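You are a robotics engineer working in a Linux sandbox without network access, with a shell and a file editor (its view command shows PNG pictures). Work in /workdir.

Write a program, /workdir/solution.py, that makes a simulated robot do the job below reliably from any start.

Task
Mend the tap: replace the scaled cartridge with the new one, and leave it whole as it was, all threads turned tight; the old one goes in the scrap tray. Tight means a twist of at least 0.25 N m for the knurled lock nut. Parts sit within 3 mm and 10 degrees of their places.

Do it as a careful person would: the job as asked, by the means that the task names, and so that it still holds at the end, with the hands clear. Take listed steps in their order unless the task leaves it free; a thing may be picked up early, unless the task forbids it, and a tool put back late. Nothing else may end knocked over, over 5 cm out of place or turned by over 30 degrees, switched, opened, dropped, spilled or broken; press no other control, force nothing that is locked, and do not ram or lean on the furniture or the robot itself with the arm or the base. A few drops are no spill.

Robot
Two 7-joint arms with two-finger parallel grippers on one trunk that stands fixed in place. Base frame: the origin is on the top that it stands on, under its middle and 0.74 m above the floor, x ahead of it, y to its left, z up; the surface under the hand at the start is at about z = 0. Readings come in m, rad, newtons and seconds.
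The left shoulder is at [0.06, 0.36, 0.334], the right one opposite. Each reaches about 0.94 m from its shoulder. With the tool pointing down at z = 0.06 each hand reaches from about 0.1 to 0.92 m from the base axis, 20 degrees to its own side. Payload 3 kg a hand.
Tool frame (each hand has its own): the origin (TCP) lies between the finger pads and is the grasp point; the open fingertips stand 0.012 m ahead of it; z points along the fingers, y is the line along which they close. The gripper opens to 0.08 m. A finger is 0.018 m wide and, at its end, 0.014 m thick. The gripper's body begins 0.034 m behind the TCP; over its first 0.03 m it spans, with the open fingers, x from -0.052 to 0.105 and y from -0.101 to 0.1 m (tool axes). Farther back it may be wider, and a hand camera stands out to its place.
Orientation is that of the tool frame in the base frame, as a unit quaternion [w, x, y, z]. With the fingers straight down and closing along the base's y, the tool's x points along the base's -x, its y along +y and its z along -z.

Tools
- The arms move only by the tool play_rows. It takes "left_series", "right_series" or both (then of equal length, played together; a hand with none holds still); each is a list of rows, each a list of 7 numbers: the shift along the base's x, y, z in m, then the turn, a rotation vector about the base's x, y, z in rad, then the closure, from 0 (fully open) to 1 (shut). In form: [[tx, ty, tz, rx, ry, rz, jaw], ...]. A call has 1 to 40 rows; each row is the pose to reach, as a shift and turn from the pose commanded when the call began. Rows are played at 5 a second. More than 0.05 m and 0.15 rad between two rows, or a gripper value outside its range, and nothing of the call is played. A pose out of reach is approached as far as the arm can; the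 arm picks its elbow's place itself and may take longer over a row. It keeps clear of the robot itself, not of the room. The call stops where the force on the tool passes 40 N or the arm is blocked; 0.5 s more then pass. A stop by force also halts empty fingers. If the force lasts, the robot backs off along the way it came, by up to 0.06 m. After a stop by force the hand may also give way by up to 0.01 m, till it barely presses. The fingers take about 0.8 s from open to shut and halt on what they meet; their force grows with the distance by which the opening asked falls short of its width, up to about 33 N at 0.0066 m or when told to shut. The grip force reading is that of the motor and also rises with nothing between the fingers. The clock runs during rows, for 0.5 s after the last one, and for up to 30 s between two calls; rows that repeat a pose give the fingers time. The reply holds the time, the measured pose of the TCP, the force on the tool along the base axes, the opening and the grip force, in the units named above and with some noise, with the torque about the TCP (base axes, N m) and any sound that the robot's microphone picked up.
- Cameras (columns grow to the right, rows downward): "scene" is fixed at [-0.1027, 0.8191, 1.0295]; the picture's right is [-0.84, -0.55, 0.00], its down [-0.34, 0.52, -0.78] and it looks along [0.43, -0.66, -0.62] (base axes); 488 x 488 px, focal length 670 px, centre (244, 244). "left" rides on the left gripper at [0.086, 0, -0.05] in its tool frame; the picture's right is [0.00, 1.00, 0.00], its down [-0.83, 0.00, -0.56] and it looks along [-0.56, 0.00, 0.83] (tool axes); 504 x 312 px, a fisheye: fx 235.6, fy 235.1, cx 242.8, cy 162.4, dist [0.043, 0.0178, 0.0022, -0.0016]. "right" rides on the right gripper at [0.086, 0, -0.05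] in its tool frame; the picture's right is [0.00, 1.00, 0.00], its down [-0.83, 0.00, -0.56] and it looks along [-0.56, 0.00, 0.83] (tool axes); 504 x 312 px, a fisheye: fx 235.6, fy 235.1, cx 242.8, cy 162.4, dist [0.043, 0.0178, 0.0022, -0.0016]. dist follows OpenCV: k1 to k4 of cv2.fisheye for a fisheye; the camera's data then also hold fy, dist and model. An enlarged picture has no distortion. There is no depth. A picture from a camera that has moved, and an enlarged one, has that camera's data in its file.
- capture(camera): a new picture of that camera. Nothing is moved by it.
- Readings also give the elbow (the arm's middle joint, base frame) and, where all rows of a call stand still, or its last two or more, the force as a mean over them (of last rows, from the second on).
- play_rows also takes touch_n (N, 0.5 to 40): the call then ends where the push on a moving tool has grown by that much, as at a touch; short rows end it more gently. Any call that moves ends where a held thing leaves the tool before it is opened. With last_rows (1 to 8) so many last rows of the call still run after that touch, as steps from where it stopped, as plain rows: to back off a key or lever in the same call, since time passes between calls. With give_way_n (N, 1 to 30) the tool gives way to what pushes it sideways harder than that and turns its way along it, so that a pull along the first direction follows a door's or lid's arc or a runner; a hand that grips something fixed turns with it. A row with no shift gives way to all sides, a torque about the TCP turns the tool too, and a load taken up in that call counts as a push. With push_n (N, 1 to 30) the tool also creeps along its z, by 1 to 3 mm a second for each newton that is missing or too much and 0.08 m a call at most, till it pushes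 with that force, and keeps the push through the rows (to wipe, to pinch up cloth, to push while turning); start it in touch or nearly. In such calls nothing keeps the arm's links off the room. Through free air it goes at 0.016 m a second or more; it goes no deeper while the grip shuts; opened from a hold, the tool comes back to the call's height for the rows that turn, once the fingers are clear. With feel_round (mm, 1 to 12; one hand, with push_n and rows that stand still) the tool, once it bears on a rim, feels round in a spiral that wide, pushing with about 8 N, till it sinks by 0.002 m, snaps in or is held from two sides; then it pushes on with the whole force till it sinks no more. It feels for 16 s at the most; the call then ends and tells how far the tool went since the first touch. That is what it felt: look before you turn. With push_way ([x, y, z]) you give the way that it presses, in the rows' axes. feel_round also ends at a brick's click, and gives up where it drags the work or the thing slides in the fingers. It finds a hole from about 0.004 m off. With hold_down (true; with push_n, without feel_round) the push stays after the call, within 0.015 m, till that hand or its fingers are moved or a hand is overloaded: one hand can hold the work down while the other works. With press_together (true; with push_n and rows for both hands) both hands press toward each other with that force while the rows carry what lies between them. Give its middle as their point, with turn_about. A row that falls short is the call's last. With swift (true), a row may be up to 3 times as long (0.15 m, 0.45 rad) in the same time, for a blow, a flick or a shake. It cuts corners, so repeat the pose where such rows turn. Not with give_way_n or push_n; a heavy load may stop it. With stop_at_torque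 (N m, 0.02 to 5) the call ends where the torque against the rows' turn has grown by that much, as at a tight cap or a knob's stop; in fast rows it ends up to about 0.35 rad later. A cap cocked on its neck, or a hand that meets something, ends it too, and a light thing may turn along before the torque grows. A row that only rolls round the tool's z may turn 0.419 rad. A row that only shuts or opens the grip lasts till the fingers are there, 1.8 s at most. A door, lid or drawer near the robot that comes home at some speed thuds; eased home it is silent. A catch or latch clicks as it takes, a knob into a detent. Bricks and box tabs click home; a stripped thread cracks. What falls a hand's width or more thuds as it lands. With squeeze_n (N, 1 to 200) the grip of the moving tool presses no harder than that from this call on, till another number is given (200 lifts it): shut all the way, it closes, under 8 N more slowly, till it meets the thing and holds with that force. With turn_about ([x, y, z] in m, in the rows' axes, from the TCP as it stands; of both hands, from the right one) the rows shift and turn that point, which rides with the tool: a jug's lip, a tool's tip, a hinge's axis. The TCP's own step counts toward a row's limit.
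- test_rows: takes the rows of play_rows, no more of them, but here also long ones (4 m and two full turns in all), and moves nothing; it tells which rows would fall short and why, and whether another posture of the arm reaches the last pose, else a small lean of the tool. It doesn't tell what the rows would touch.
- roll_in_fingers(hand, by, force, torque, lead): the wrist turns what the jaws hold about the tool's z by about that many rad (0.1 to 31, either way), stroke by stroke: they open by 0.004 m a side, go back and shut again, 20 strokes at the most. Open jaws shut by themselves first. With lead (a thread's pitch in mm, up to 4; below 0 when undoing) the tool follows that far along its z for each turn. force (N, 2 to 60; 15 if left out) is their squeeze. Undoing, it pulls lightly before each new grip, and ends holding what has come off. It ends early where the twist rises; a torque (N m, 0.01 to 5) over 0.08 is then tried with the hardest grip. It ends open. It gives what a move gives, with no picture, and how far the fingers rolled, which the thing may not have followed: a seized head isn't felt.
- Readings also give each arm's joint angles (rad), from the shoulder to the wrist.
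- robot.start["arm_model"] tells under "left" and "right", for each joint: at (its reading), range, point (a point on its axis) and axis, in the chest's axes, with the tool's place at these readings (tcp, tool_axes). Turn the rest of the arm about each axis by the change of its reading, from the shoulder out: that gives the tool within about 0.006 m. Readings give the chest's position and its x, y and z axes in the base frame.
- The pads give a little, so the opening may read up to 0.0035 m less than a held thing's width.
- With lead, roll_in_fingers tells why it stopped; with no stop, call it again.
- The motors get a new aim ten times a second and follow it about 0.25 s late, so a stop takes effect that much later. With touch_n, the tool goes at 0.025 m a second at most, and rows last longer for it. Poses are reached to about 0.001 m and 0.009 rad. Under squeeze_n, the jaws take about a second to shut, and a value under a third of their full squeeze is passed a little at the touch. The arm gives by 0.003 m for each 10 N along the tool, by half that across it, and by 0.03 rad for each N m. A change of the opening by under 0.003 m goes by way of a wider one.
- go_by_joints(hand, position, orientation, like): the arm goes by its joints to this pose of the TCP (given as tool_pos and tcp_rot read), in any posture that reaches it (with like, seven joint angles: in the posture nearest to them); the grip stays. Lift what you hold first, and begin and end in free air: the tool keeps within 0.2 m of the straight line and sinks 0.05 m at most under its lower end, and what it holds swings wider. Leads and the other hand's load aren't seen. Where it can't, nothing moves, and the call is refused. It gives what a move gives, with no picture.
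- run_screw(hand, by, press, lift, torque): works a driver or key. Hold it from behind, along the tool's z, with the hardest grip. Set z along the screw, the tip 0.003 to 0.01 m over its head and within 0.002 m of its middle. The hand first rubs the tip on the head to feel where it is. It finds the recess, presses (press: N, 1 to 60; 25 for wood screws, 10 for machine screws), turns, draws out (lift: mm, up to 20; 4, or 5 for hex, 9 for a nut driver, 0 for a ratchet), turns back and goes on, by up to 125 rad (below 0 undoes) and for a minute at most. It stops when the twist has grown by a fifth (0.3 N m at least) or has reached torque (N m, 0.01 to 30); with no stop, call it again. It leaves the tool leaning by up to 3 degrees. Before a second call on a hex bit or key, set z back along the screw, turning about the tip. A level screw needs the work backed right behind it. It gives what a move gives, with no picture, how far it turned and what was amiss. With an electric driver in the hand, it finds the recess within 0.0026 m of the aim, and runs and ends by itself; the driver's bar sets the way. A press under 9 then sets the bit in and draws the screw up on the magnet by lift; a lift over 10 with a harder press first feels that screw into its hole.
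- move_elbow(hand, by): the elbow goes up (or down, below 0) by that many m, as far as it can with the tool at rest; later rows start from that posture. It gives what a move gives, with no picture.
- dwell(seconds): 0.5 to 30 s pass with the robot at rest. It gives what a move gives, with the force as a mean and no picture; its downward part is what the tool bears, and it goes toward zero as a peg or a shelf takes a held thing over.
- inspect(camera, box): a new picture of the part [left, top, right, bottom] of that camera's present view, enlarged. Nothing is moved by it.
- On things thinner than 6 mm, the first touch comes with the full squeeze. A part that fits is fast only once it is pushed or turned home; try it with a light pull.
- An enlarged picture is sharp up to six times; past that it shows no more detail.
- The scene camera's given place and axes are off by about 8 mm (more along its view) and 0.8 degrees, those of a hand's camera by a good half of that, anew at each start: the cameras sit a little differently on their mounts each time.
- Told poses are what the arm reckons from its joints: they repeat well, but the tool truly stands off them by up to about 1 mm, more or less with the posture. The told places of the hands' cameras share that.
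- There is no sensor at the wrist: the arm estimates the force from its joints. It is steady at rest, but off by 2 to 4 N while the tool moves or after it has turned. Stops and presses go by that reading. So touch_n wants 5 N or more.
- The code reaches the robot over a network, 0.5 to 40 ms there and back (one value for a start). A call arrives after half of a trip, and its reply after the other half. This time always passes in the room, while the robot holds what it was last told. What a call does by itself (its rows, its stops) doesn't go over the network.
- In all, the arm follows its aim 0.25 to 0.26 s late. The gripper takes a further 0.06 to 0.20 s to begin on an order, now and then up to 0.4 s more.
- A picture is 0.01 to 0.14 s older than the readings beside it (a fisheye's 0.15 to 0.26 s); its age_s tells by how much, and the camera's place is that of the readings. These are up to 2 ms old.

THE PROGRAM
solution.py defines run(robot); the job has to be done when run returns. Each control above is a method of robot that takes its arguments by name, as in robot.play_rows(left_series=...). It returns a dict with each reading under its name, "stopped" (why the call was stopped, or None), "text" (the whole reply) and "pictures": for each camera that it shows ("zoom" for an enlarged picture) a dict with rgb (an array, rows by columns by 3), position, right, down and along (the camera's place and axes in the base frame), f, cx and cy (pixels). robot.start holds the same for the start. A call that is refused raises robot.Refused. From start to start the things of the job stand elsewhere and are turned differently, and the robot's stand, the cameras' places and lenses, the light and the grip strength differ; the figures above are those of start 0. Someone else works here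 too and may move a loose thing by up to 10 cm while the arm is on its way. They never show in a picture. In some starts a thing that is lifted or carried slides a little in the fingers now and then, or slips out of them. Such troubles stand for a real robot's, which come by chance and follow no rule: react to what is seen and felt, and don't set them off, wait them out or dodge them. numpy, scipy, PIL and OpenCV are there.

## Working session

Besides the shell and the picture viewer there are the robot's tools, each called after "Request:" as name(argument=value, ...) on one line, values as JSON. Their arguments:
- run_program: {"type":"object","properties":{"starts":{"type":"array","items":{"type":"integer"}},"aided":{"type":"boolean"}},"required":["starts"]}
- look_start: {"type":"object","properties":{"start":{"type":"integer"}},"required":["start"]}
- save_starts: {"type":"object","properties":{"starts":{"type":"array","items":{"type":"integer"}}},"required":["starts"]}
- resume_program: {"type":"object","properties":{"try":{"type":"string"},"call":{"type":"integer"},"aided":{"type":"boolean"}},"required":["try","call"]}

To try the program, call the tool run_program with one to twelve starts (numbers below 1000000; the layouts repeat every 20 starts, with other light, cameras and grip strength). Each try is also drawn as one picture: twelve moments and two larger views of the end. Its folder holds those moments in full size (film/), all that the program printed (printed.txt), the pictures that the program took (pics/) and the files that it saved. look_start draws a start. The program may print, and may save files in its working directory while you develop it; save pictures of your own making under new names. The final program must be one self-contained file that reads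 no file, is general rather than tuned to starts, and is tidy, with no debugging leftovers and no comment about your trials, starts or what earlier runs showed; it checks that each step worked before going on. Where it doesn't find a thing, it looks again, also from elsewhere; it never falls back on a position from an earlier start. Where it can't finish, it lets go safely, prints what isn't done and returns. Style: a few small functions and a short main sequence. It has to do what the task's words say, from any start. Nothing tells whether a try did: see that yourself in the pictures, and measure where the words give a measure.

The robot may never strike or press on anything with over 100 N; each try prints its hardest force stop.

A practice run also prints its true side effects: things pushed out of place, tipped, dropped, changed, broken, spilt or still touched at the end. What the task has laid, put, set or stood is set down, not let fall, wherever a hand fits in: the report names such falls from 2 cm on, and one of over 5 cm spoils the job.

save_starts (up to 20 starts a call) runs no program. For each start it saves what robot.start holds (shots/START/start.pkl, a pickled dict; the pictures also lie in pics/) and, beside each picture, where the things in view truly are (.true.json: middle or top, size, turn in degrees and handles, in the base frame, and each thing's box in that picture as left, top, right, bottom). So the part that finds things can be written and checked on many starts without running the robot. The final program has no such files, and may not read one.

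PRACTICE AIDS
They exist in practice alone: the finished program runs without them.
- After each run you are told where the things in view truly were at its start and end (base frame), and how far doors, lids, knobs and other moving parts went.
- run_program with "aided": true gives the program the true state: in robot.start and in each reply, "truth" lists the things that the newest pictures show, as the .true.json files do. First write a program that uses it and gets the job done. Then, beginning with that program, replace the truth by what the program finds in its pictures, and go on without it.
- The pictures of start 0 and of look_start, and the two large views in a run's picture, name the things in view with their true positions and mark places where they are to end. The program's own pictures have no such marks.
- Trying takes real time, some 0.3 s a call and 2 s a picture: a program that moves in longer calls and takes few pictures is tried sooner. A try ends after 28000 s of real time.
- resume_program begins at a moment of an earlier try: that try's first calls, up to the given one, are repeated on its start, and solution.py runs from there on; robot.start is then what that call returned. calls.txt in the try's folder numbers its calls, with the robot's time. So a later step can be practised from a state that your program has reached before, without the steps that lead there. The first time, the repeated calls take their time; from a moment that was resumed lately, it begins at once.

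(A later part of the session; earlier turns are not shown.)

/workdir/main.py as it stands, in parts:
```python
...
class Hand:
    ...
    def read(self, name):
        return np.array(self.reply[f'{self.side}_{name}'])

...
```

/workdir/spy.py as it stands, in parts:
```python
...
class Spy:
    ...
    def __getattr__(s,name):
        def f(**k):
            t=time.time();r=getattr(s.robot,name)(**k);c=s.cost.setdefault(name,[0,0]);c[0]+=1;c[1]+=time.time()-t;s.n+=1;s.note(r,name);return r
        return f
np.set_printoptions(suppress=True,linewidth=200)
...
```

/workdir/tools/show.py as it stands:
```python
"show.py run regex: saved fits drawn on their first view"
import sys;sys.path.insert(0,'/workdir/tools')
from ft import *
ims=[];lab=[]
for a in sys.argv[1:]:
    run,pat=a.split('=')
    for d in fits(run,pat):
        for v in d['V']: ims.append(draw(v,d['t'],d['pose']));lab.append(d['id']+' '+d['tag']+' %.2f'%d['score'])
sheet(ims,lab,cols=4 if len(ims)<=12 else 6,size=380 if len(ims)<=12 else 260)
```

Request:
run_program(starts=[0,1,2,7,9,13], aided=true)

```text
start 0: the program ran to its end; ended at 1256 s after 886 calls; force stops 0; side effects: none; picture: runs/034_start0/film.png
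truly, at the start (base frame, m): new cartridge middle [0.208, -0.03, 0.037], turned -42.0 degrees; tap lever middle [0.299, 0.05, 0.14], turned -90.0 degrees; dome cover middle [0.325, 0.05, 0.1], turned -90.0 degrees; scrap top [0.186, -0.169, 0.004], turned -23.0 degrees; leaflet middle [0.559, -0.004, 0.133], turned -92.0 degrees; tool box lid middle [0.614, 0.57, 0.167], turned to -0.0 degrees (shut 0.0, open 105.0)
truly, at the end (base frame, m): new cartridge middle [0.323, 0.05, 0.102], turned -90.0 degrees; tap lever middle [0.298, 0.05, 0.139], turned -90.0 degrees; dome cover middle [0.325, 0.05, 0.1], turned -86.0 degrees; scaled cartridge middle [0.184, -0.169, 0.041], turned -90.0 degrees; scrap top [0.186, -0.169, 0.004], turned -23.0 degrees; tool box lid middle [0.614, 0.57, 0.167], turned to -0.0 degrees (shut 0.0, open 105.0)
truly, parts that move: tool box lid turns from 0 (shut) to 105 (open) degrees: -0 at the start, -0 to -0 on the way, -0 at the end

start 1: the program ran to its end; ended at 1200 s after 10455 calls; force stops 0; side effects: none; picture: runs/034_start1/film.png
truly, at the start (base frame, m): new cartridge middle [0.449, 0.026, 0.037], turned -134.0 degrees; tap lever middle [0.349, 0.15, 0.14], turned -90.0 degrees; dome cover middle [0.375, 0.15, 0.1], turned -90.0 degrees; scrap top [0.284, -0.076, 0.004], turned 127.0 degrees; leaflet middle [0.622, 0.068, 0.133], turned -96.0 degrees; tool box lid middle [0.664, 0.67, 0.167], turned to -0.0 degrees (shut 0.0, open 105.0); scrap tray middle [0.284, -0.076, 0.015], turned 127.0 degrees
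truly, at the end (base frame, m): new cartridge middle [0.244, 0.465, 0.014], turned -8.0 degrees; thrust ring middle [0.38, -0.019, 0.004], turned -90.0 degrees; heat limit ring middle [0.32, 0.3, 0.005], turned -91.0 degrees; stem adapter middle [0.221, 0.08, 0.011], turned -90.0 degrees; tap lever middle [0.115, 0.14, 0.012], turned -90.0 degrees; knurled lock nut middle [0.421, -0.179, 0.017], turned -87.0 degrees; dome cover middle [0.219, 0.241, 0.026], turned -90.0 degrees; scaled cartridge middle [0.282, -0.076, 0.041], turned -90.0 degrees; scrap top [0.284, -0.076, 0.004], turned 127.0 degrees; tool box lid middle [0.664, 0.67, 0.167], turned to -0.0 degrees (shut 0.0, open 105.0)
truly, parts that move: tool box lid turns from 0 (shut) to 105 (open) degrees: -0 at the start, -0 to -0 on the way, -0 at the end

start 2: the program ran to its end; ended at 1350 s after 1047 calls; force stops 0; side effects: none; picture: runs/034_start2/film.png
truly, at the start (base frame, m): new cartridge middle [0.153, -0.087, 0.037], turned -29.0 degrees; tap lever middle [0.349, 0.1, 0.14], turned -90.0 degrees; dome cover middle [0.375, 0.1, 0.1], turned -90.0 degrees; scrap top [0.365, -0.2, 0.004], turned -90.0 degrees; scrap tray middle [0.365, -0.2, 0.015], turned -90.0 degrees; leaflet middle [0.616, 0.113, 0.133], turned -102.0 degrees; tool box lid middle [0.664, 0.62, 0.167], turned to -0.0 degrees (shut 0.0, open 105.0)
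truly, at the end (base frame, m): new cartridge middle [0.373, 0.1, 0.102], turned -90.0 degrees; tap lever middle [0.348, 0.1, 0.139], turned -90.0 degrees; dome cover middle [0.375, 0.1, 0.1], turned 115.0 degrees; scaled cartridge middle [0.363, -0.201, 0.041], turned -90.0 degrees; scrap top [0.365, -0.2, 0.004], turned -90.0 degrees; tool box lid middle [0.664, 0.62, 0.167], turned to -0.0 degrees (shut 0.0, open 105.0)
truly, parts that move: tool box lid turns from 0 (shut) to 105 (open) degrees: -0 at the start, -0 to -0 on the way, -0 at the end

start 7: the program ran to its end; ended at 1373 s after 976 calls; force stops 0; side effects: none; picture: runs/034_start7/film.png
truly, at the start (base frame, m): new cartridge middle [0.352, -0.019, 0.037], turned -163.0 degrees; tap lever middle [0.299, 0.1, 0.14], turned -90.0 degrees; dome cover middle [0.325, 0.1, 0.1], turned -90.0 degrees; scrap top [0.163, -0.084, 0.004], turned 38.0 degrees; leaflet middle [0.566, 0.084, 0.133], turned -78.0 degrees; tool box lid middle [0.614, 0.62, 0.167], turned to -0.0 degrees (shut 0.0, open 105.0)
truly, at the end (base frame, m): new cartridge middle [0.323, 0.1, 0.102], turned -91.0 degrees; heat limit ring middle [0.136, 0.276, 0.005], turned -140.0 degrees; tap lever middle [0.256, 0.297, 0.012], turned -91.0 degrees; knurled lock nut middle [0.325, 0.1, 0.093], turned -59.0 degrees; dome cover middle [0.401, -0.12, 0.026], turned -89.0 degrees; scaled cartridge middle [0.175, -0.06, 0.041], turned -90.0 degrees; scrap top [0.163, -0.084, 0.004], turned 38.0 degrees; tool box lid middle [0.614, 0.62, 0.167], turned to -0.0 degrees (shut 0.0, open 105.0)
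truly, parts that move: tool box lid turns from 0 (shut) to 105 (open) degrees: -0 at the start, -0 to -0 on the way, -0 at the end

start 9: the program ran to its end; ended at 1085 s after 786 calls; force stops 0; side effects: none; picture: runs/034_start9/film.png
truly, at the start (base frame, m): new cartridge middle [0.364, 0.067, 0.037], turned 151.0 degrees; tap lever middle [0.349, 0.2, 0.14], turned -90.0 degrees; dome cover middle [0.375, 0.2, 0.1], turned -90.0 degrees; scrap top [0.365, -0.1, 0.004], turned -90.0 degrees; leaflet middle [0.641, 0.15, 0.133], turned -96.0 degrees; scrap tray middle [0.365, -0.1, 0.015], turned -90.0 degrees; tool box lid middle [0.664, 0.72, 0.167], turned to -0.0 degrees (shut 0.0, open 105.0)
truly, at the end (base frame, m): new cartridge middle [0.374, 0.2, 0.102], turned -90.0 degrees; tap lever middle [0.349, 0.2, 0.14], turned -90.0 degrees; dome cover middle [0.375, 0.2, 0.1], turned -90.0 degrees; scaled cartridge middle [0.363, -0.099, 0.041], turned -91.0 degrees; scrap top [0.365, -0.1, 0.004], turned -90.0 degrees; tool box lid middle [0.664, 0.72, 0.167], turned to -0.0 degrees (shut 0.0, open 105.0)
truly, parts that move: tool box lid turns from 0 (shut) to 105 (open) degrees: -0 at the start, -0 to -0 on the way, -0 at the end

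start 13: the program ran to its end; ended at 829 s after 635 calls; force stops 0; side effects: hk lock nut is still touched; hk old cartridge was dropped, not set down; picture: runs/034_start13/film.png
truly, at the start (base frame, m): new cartridge middle [0.17, 0.09, 0.037], turned -61.0 degrees; tap lever middle [0.349, 0.15, 0.14], turned -90.0 degrees; dome cover middle [0.375, 0.15, 0.1], turned -90.0 degrees; scrap top [0.365, -0.15, 0.004], turned -90.0 degrees; tool box lid middle [0.664, 0.67, 0.167], turned to -0.0 degrees (shut 0.0, open 105.0); leaflet middle [0.637, 0.225, 0.133], turned -87.0 degrees; scrap tray middle [0.365, -0.15, 0.015], turned -90.0 degrees; tool box middle [0.665, 0.67, 0.062], turned -87.0 degrees
truly, at the end (base frame, m): new cartridge middle [0.373, 0.15, 0.103], turned -85.0 degrees; thrust ring middle [0.374, 0.15, 0.102], turned -96.0 degrees; heat limit ring middle [0.499, -0.059, 0.005], turned -90.0 degrees; stem adapter middle [0.439, 0.021, 0.011], turned -89.0 degrees; tap lever middle [0.253, 0.321, 0.012], turned -90.0 degrees; knurled lock nut middle [0.118, 0.161, 0.173], turned -75.0 degrees; dome cover middle [0.299, 0.02, 0.026], turned -90.0 degrees; scaled cartridge middle [0.364, -0.148, 0.041], turned -90.0 degrees; scrap top [0.365, -0.15, 0.004], turned -90.0 degrees; tool box lid middle [0.664, 0.67, 0.167], turned to -0.0 degrees (shut 0.0, open 105.0); scrap tray middle [0.365, -0.15, 0.015], turned -90.0 degrees
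truly, parts that move: tool box lid turns from 0 (shut) to 105 (open) degrees: -0 at the start, -0 to -0 on the way, -0 at the end
```

```bash
cd /workdir; cat > tools/dl.sh <<'E'
#!/bin/bash
# drop log
for d in "$@"; do echo "== $d"; sed -n '/^DROP\|left the tool/,$p' $d/log.txt | grep -vE "^ +[0-9]+ (confirm|in hand|wide)|^STEP|^   put|^FINAL|^TIME|heard: (pop|snap|thud).\]|twist|~~|\[.hardest|on purpose|would fall short|^PLAN.*to tilt 0 .* -?0\. +-?0\. +\] .* -?0\. +-?0\. +\]" | sed -E 's/ +/ /g; s/kinds //; s/shift \[[^]]*\] yaw [^ ]* //; s/\*\* ([0-9]+) [0-9.]+/*\1/; s/(LOST|MOVED) .* ->/\1/; s/0\././g; s/knurled lock |heat limit |stem |tap | cover//; s/hand out of reach, approached as far as the arm can//' | uniq | cut -c1-${W:-135} | head -${N:-45}; done
E
chmod +x tools/dl.sh; tools/dl.sh runs/034_start{0,2,9}
```

```text
== runs/034_start0
DROP dome 131 [.335 .072 .2 ]
 *132 dome LOST [.325, .05, .101] -88.0 tilt 0
 [.39 .09 .34] 150 examine dome .39 tilt .0 | err [ .2 -.9 -1.3] yaw -2 tilt 0
DROP new cartridge 378 [ .208 -.03 .121]
 *379 new cartridge LOST [.271, -.078, .015] -173.0 tilt 90
 *380 new cartridge MOVED [.287, -.076, .014] 8.0 tilt 90
 [.05 .12 .06] 401 examine new cartridge .12 tilt 167.2 | err [-22.3 18.7 22.7] yaw -10 tilt 90
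 [.08 .48 .11] 413 examine new cartridge .48 tilt 9.5 | err [.1 .4 .7] yaw 90 tilt 90
PLAN new cartridge 8 round to tilt 15 [ .283 -.05 .024 -1.517 .879 -.102] [ .396 -.058 .016 -.382 -.445 -. ] room 2.8 cost 6.27
 *422 new cartridge MOVED [.284, -.076, .014] 8.0 tilt 90
 *434 new cartridge MOVED [.402, -.059, .037] 128.0 tilt 0
 [.51 .14 .44] 443 examine new cartridge .51 tilt .0 | err [ .1 .2 -.7] yaw 0 tilt 0
DROP nut 522 [ .327 -.257 .162]
 *523 nut LOST [.32, -.276, .017] -9.0 tilt 0
 [.61 .16 .51] 543 examine nut .61 tilt .0 | err [ .9 . -.5] yaw -40 tilt 0
 *619 nut LOST [.325, .05, .093] -81.0 tilt 0
DROP ring 651 [ .349 -.038 .166]
 *652 ring LOST [.349, -.042, .005] -9.0 tilt 0
 [.49 .41 .41] 671 examine ring .49 tilt .0 | err [ .6 -.4 -.6] yaw -45 tilt 0
DROP adapter 744 [ .319 -.1 .096]
 *745 adapter LOST [.317, -.099, .011] -88.0 tilt 0
 [.56 .33 .46] 762 examine adapter .56 tilt .0 | err [-.4 -.1 -.1] yaw -0 tilt 0
DROP lever 804 [.392 .195 .167]
 *805 lever LOST [.343, .199, .013] -106.0 tilt 4
 *806 lever MOVED [.344, .199, .012] -105.0 tilt 0
 [.57 .28 .49] 821 examine lever .57 tilt .0 | err [.8 .7 .3] yaw 0 tilt 0
 *841 lever LOST [.298, .05, .139] -89.0 tilt 6
lever: it did not stay where it was put
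 [.39 . .41] 858 examine lever .41 tilt 6.5 | err [ .2 -.2 -.2] yaw -1 tilt 6
PLAN lever 11 round to tilt 0 [.324 .05 .144 . .06 .001] [ .326 .05 .143 -.002 .175 . ] room 6.2 cost .17
 *879 lever LOST [.298, .05, .139] -9.0 tilt 4
== runs/034_start2
DROP ring 161 [.345 .002 .164]
 *162 ring LOST [.346, .008, .005] -9.0 tilt 0
 [.48 .41 .42] 181 examine ring .48 tilt .0 | err [-.5 -.3 -.6] yaw 35 tilt 0
DROP thrust ring 283 [.201 .04 .16 ]
 *284 thrust ring LOST [.209, .038, .004] -91.0 tilt 0
 [.58 .33 .49] 305 examine thrust ring .58 tilt .0 | err [-.1 -.3 . ] yaw 66 tilt 0
DROP scaled cartridge 328 [ .392 -.045 .18 ]
 *329 scaled cartridge LOST [.363, -.044, .02] -8.0 tilt 81
 *339 adapter MOVED [.326, -.045, .011] -9.0 tilt 0
 [.16 .43 .43] 354 examine scaled cartridge .43 tilt 81.4 | err [-.5 -.3 -.6] yaw 26 tilt 81
 [.33 .2 .32] 363 examine adapter .33 tilt .0 | err [-1.4 -1.4 -.1] yaw 0 tilt 0
PLAN scaled cartridge 47 round to tilt 15 [ .351 -.046 .027 .2 -.198 -.074] [ .436 .433 .052 1.311 .974 -.116] room 5.9 cost 2.74
 *383 scaled cartridge LOST [.441, .443, .037] -14.0 tilt 0
 [.47 .17 .41] 393 examine scaled cartridge .47 tilt .0 | err [ .3 -.4 -.7] yaw 0 tilt 0
DROP thrust ring 474 [.208 .037 .138]
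 *475 thrust ring LOST [.211, .037, .004] -91.0 tilt 0
 [.61 .36 .51] 496 examine thrust ring .61 tilt .0 | err [-1.3 .2 . ] yaw -79 tilt 0
DROP nut 540 [ .301 -.073 .17 ]
 *541 nut LOST [.214, .01, .023] 113.0 tilt 90
 *541 dome MOVED [.274, -.022, .026] -96.0 tilt 0
 *542 nut MOVED [.163, .132, .022] 114.0 tilt 90
 *543 nut MOVED [.129, .211, .022] -67.0 tilt 90
 *544 nut MOVED [.112, .25, .022] 114.0 tilt 90
 [.03 . . ] 561 examine nut .03 tilt .0 | err [ 257.6 -155.2 71.5] yaw 156 tilt 90
 [.06 . . ] 573 examine nut .06 tilt .0 | err [ 259.3 -144.5 76. ] yaw 156 tilt 90
 [.09 .26 .26] 594 examine nut .26 tilt 88.0 | err [-1.2 -.1 .5] yaw 90 tilt 90
 [.09 .27 .27] 615 examine nut .27 tilt 88.1 | err [-.5 -1.2 .5] yaw 89 tilt 90
PLAN nut 16.5 ends to tilt 90 [ .119 .233 .035 -1.173 .785 -.047] [ .143 -.142 .043 -1.697 . -.001] room 9.5 cost 13.64
 *640 nut LOST [.147, -.127, .022] -98.0 tilt 90
 [.11 .42 .12] 650 examine nut .42 tilt 89.4 | err [-.3 -.6 .4] yaw -90 tilt 90
PLAN nut 26 round to tilt 35 [ .137 -.125 .028 -.135 .01 .002] [ .15 -.144 .036 .378 .967 . ] room 15.0 cost 2.87
 *758 nut LOST [.17, -.139, .017] -149.0 tilt 0
 [.53 .33 .49] 768 examine nut .53 tilt .0 | err [-.3 -.9 -.5] yaw -111 tilt 0
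 *874 nut LOST [.375, .1, .093] 7.0 tilt 0
DROP dome 936 [ .292 -.007 .182]
 *937 dome LOST [.291, -.011, .026] -10.0 tilt 0
 [.48 .3 .4 ] 955 examine dome .48 tilt .0 | err [-.6 -.1 -.3] yaw 155 tilt 0
 !! 1009 ['the left tool went since the first touch: [.0, .0007, .0]', 'stopped in row 5 (left hand): it sank and bears again, or is he
 *1040 lever LOST [.348, .1, .139] -9.0 tilt 5
== runs/034_start9
DROP thrust ring 413 [.407 .172 .167]
 *414 thrust ring LOST [.465, .082, .006] 13.0 tilt 175
 *415 thrust ring MOVED [.464, .081, .004] 13.0 tilt 180
 [.21 .1 . ] 435 examine thrust ring .21 tilt .0 | err [-91.5 119.3 98. ] yaw -103 tilt 180
 [.61 .34 .51] 447 examine thrust ring .61 tilt .0 | err [.2 .3 . ] yaw -118 tilt 180
DROP nut 493 [.225 .019 .165]
 *494 nut LOST [.25, .012, .017] -88.0 tilt 0
 [.52 .28 .44] 514 examine nut .52 tilt .0 | err [ .2 .5 -.5] yaw -27 tilt 0
 *592 nut LOST [.375, .2, .093] -76.0 tilt 0
DROP ring 624 [ .5 -.12 .24]
 *625 ring LOST [.522, -.128, .005] -9.0 tilt 0
 [.03 .29 .03] 644 examine ring .29 tilt 11.2 | err [-.4 .6 1.9] yaw -137 tilt 0
PLAN ring 4.5 round to tilt 0 [ .52 -.129 .016 .743 -.192 .032] [.375 .2 .124 3.139 . . ] room 1.9 cost 1.18
ring: it is not where it was
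 [.61 .31 .51] 666 examine ring .61 tilt .0 | err [ .5 -.3 -.6] yaw -125 tilt 0
```

```bash
cd /workdir
python - <<'E'
s=open('spy.py').read()
s=s.replace("        def f(**k):\n","        def f(**k):\n            if s.n>1700 or time.time()-s.t0>3300: raise SystemError('cap')\n")
open('spy.py','w').write(s)
E
N=32 tools/dl.sh runs/034_start{1,7,13} | grep -v 'tilt 0$' ; for s in 1 2; do grep 'would fall short' runs/034_start$s/log.txt | sed -E 's/.*short: row ([0-9]+)[^(]*\(row [0-9]+: ([^;]*);.*/\1 \2/' | sort | uniq -c | sort -rn | head -5; done
```

```text
== runs/034_start1
DROP dome 136 [.219 .24 .151]
 !! 150 ['right : row 4 (row 4: the arm would meet the other arm; short by .007 m and .0 rad)']
DROP new cartridge 351 [.375 .15 .175]
 *352 new cartridge LOST [.351, .233, .039] 167.0 tilt 101
 *353 new cartridge MOVED [.328, .242, .014] 4.0 tilt 90
 [.06 .09 . ] 374 examine new cartridge .09 tilt 176.1 | err [ 88.1 -94.7 22.5] yaw -92 tilt 90
 [.07 .42 .42] 386 examine new cartridge .42 tilt 9.4 | err [ 1.5 -.6 -.1] yaw 90 tilt 90
PLAN new cartridge 8 round to tilt 90 [ .326 .271 .022 1.636 .168 -.031] [ .493 -.321 .022 .077 .175 . ] room 3.7 cost 11.65
DROP new cartridge 400 [.326 .271 .331]
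 !! 401 ['heard: thud, thud']
 *401 new cartridge LOST [.315, .442, .024] 7.0 tilt 75
 *402 new cartridge MOVED [.244, .465, .014] -8.0 tilt 90
 [. . .1] 422 examine new cartridge .10 tilt 2.1 | err [ 131.7 -308.1 83.8] yaw 139 tilt 90
 !! 438 ['right : row 6 (row 6: the arm would meet the other arm; short by .012 m and .0 rad)']
 [.07 .41 .08] 443 examine new cartridge .41 tilt 91.3 | err [ 1.7 1.3 -.3] yaw 92 tilt 90
new cartridge: there is no way to grip it
 !! 2502 ['right : row 4 (row 4: the arm would meet the other arm; short by .02 m and .0 rad)']
 [.06 .4 .08] 2507 examine new cartridge .40 tilt 9.2 | err [1.6 .3 .2] yaw 90 tilt 90
new cartridge: there is no way to grip it
 !! 5087 ['right : row 4 (row 4: the arm would meet the other arm; short by .02 m and .0 rad)']
 [.06 .42 .08] 5092 examine new cartridge .42 tilt 9.5 | err [2.1 1.6 .3] yaw 91 tilt 90
new cartridge: there is no way to grip it
 !! 7773 ['right : row 4 (row 4: the arm would meet the other arm; short by .02 m and .0 rad)']
 [.06 .42 .08] 7778 examine new cartridge .42 tilt 9.0 | err [ 1.6 -.3 .3] yaw 90 tilt 90
new cartridge: there is no way to grip it
Stopped: gave up on the new cartridge. Not done: put_on new cartridge, put_on thrust ring, put_on nut, tighten knurled lock nut, put_on
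== runs/034_start7
DROP ring 161 [.3 .101 .165]
DROP thrust ring 425 [.349 .193 .162]
DROP thrust ring 537 [.331 .119 .168]
 *538 thrust ring LOST [.302, .189, .004] -58.0 tilt 180
 [.14 .11 . ] 559 examine thrust ring .14 tilt .0 | err [ 2.1 -89. 98. ] yaw -32 tilt 180
 [.54 .34 .49] 571 examine thrust ring .54 tilt .0 | err [-.4 .1 . ] yaw -87 tilt 180
 !! 586 ['heard: thud', 'stopped in row 14 (right hand): the held thing left the tool; the commanded pose is now the measured one']
 *586 thrust ring LOST [.303, .184, .004] -89.0 tilt 180
thrust ring: stopped in row 14 (right hand): the held thing left the tool; the commanded pose is now the measured one
 [.61 .33 .51] 606 examine thrust ring .61 tilt .0 | err [-.3 .1 . ] yaw 139 tilt 180
nut: it is not where it was
DROP nut 687 [ .462 -.143 .157]
 *688 nut LOST [.495, -.153, .022] -78.0 tilt 90
 *689 nut MOVED [.497, -.16, .022] -78.0 tilt 90
 [.12 .44 .45] 708 examine nut .45 tilt 89.4 | err [-.2 .3 .1] yaw 90 tilt 90
== runs/034_start13
DROP nut 247 [.2 .22 .157]
 !! 263 ['right : row 4 (row 4: the arm would meet the other arm; short by .025 m and .0 rad)']
DROP scaled cartridge 326 [ .379 -.111 .18 ]
PLAN scaled cartridge 65 flats to tilt 0 [ .378 -.111 .073 .106 -.006 . ] [ .366 -.149 .073 . . . ] room 15.0 cost .01
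DROP nut 471 [.242 .212 .167]
 *472 nut LOST [.307, .269, .018] 2.0 tilt 177
 [.39 .13 .33] 492 examine nut .39 tilt .0 | err [ 1.4 .7 -.5] yaw -15 tilt 180
 !! 514 ['the right tool went since the first touch: [-.0014, .0014, .0005]', 'stopped in row 5 (right hand): it sank and bears again, 
 !! 516 ['the right tool went since the first touch: [-.0029, -.0042, .0]']
 !! 518 ['the right tool went since the first touch: [.0027, .0029, -.0008]']
nut: it did not go all the way down
 [.34 .38 .3 ] 547 examine nut .38 tilt 177.9 | err [ .9 -.4 .1] yaw 132 tilt 180
PLAN nut 10 round to tilt 100 [ .181 .159 .028 2.542 -.498 -.03 ] [ .134 .141 .029 -.091 .868 . ] room 9.3 cost 14.48
 *559 nut LOST [.119, .161, .017] -74.0 tilt 180
nut: it is not where it was
 [.28 .16 .26] 579 examine nut .28 tilt .0 | err [ 1.4 -.3 -.5] yaw -145 tilt 180
 !! 593 ['right : row 6 (row 6: the arm would meet the other arm; short by .005 m and .0 rad)']
 !! 594 ['right : row 1 (row 1: the arm would meet the other arm; short by .009 m and .122 rad)']
 !! 597 ['right : row 1 (row 1: the arm would meet the other arm; short by .008 m and .122 rad)']
 !! 598 ['right : row 1 (row 1: the arm would meet the other arm; short by .008 m and .122 rad)']
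 !! 599 ['right : row 1 (row 1: the arm would meet the other arm; short by .008 m and .122 rad)']
nut: the hand did not get to its place
 !! 601 ['right : row 3 (row 3: the arm would meet the other arm; short by .005 m and .0 rad)']
nut: there is nowhere to set it down
 !! 612 ['right : row 2 (row 2: the arm would meet the other arm; short by .003 m and .0 rad)']
nut: there is nowhere to set it down
Stopped: gave up on the nut. Not done: put_on knurled lock nut, tighten knurled lock nut, put_on heat limit ring, put_on dome cover, pu
   3131 1 the arm is stretched
   1753 3 the arm would meet the other arm
   1403 2 the arm would meet the other arm
   1055 2 the arm is stretched
   1008 4 the arm is stretched
    117 1 the arm would meet the other arm
```

```bash
cd /workdir && N=200 tools/dl.sh runs/034_start7 | sed -n '/ 708 /,$p' | head -40; grep -E '^ +(5[56][0-9]|59[0-9]) ' runs/034_start13/log.txt | cut -c1-150|head; python tools/show.py '034_start13=:(492|547|579) examine' '034_start9=:447 ex' '034_start2=:305 ex' '034_start0=:543 ex'
```

```text
 [.12 .44 .45] 708 examine nut .45 tilt 89.4 | err [-.2 .3 .1] yaw 90 tilt 90
PLAN nut 26 round to tilt 90 [ .504 -.159 .027 .156 -.532 .104] [ .477 -.285 .026 3.353 -.524 -. ] room 7.1 cost 1.81
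 *730 nut LOST [.485, -.28, .022] 102.0 tilt 90
 [.11 .39 .14] 740 examine nut .39 tilt 9.4 | err [.3 .3 .1] yaw -156 tilt 90
PLAN nut 26 round to tilt 0 [ .474 -.282 .026 .208 -.53 .003] [ .5 -.284 .029 -1.474 1.047 -. ] room 15.0 cost 2.04
 *840 nut LOST [.325, .1, .093] -56.0 tilt 0
DROP ring 872 [.3 .102 .168]
 *873 ring LOST [.151, .281, .016] 168.0 tilt 66
 *874 ring MOVED [.136, .276, .005] -14.0 tilt 0
 [. . .] 892 examine ring .00 tilt .0 | err [ 216.1 -225.1 -.6] yaw -20 tilt 0
 !! 896 ['right : row 11 (row 11: the arm would meet the other arm; short by .012 m and .0 rad)']
 !! 899 ['right : row 2 (row 2: the arm would meet the other arm; short by .027 m and .0 rad)']
 [.65 .32 .55] 904 examine ring .65 tilt .0 | err [-.2 .4 -.6] yaw -95 tilt 0
ring: there is no way to grip it
 !! 913 ['right : row 10 (row 10: the arm would meet the other arm; short by .015 m and .0 rad)']
 !! 916 ['right : row 2 (row 2: the arm would meet the other arm; short by .027 m and .017 rad)']
 [.66 .32 .55] 921 examine ring .66 tilt .0 | err [-.3 .6 -.6] yaw 150 tilt 0
ring: there is no way to grip it
 !! 930 ['right : row 10 (row 10: the arm would meet the other arm; short by .016 m and .017 rad)']
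 !! 933 ['right : row 2 (row 2: the arm would meet the other arm; short by .027 m and .017 rad)']
 [.63 .31 .53] 938 examine ring .63 tilt .0 | err [-.4 .5 -.6] yaw 110 tilt 0
ring: there is no way to grip it
 !! 947 ['right : row 10 (row 10: the arm would meet the other arm; short by .016 m and .017 rad)']
 !! 950 ['right : row 2 (row 2: the arm would meet the other arm; short by .027 m and .017 rad)']
 [.65 .32 .55] 955 examine ring .65 tilt .0 | err [-.2 .4 -.6] yaw 25 tilt 0
ring: there is no way to grip it
 !! 964 ['right : row 10 (row 10: the arm would meet the other arm; short by .017 m and .017 rad)']
 !! 967 ['right : row 2 (row 2: the arm would meet the other arm; short by .028 m and .0 rad)']
 [.61 .31 .54] 972 examine ring .61 tilt .0 | err [-.1 .5 -.6] yaw 20 tilt 0
ring: there is no way to grip it
Stopped: gave up on the ring. Not done: put_on heat limit ring, put_on dome cover, put_on stem adapter, put_on tap lever
  561 confirm knurled lock nut 0.02 shift [-18.3   6.   -0. ] yaw -0.0 tilt 177.9 | err [43.6  5.6  0.1] yaw 130 tilt 180
  565 confirm scrap tray 0.44 shift [ 0.3 -0.7  0. ] yaw 0.1 tilt 0.0 | err [ 1.4  1.  -0.2] yaw 0 tilt 0
  566 confirm scaled cartridge 0.40 shift [ 0.2 -0.7 -0. ] yaw -0.1 tilt 0.0 | err [ 1.8  0.8 -0.7] yaw 1 tilt 0
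  567 confirm heat limit ring 0.58 shift [ 0.2 -0.3  0. ] yaw 0.0 tilt 0.0 | err [ 1.4  0.9 -0.6] yaw 0 tilt 0
  568 confirm dome cover 0.41 shift [ 0.  -0.7  0. ] yaw 0.0 tilt 0.0 | err [ 1.4  1.  -0.3] yaw 0 tilt 0
  569 confirm stem adapter 0.57 shift [ 0.  -0.7 -0. ] yaw -0.6 tilt 0.0 | err [ 1.9  0.9 -0.1] yaw -0 tilt 0
  596 in hand knurled lock nut 0.28 shift [0.8 2.4 1.4] yaw 0.3 tilt 2.1 | err [1.8 0.1 1.3] yaw -145 tilt 180
```

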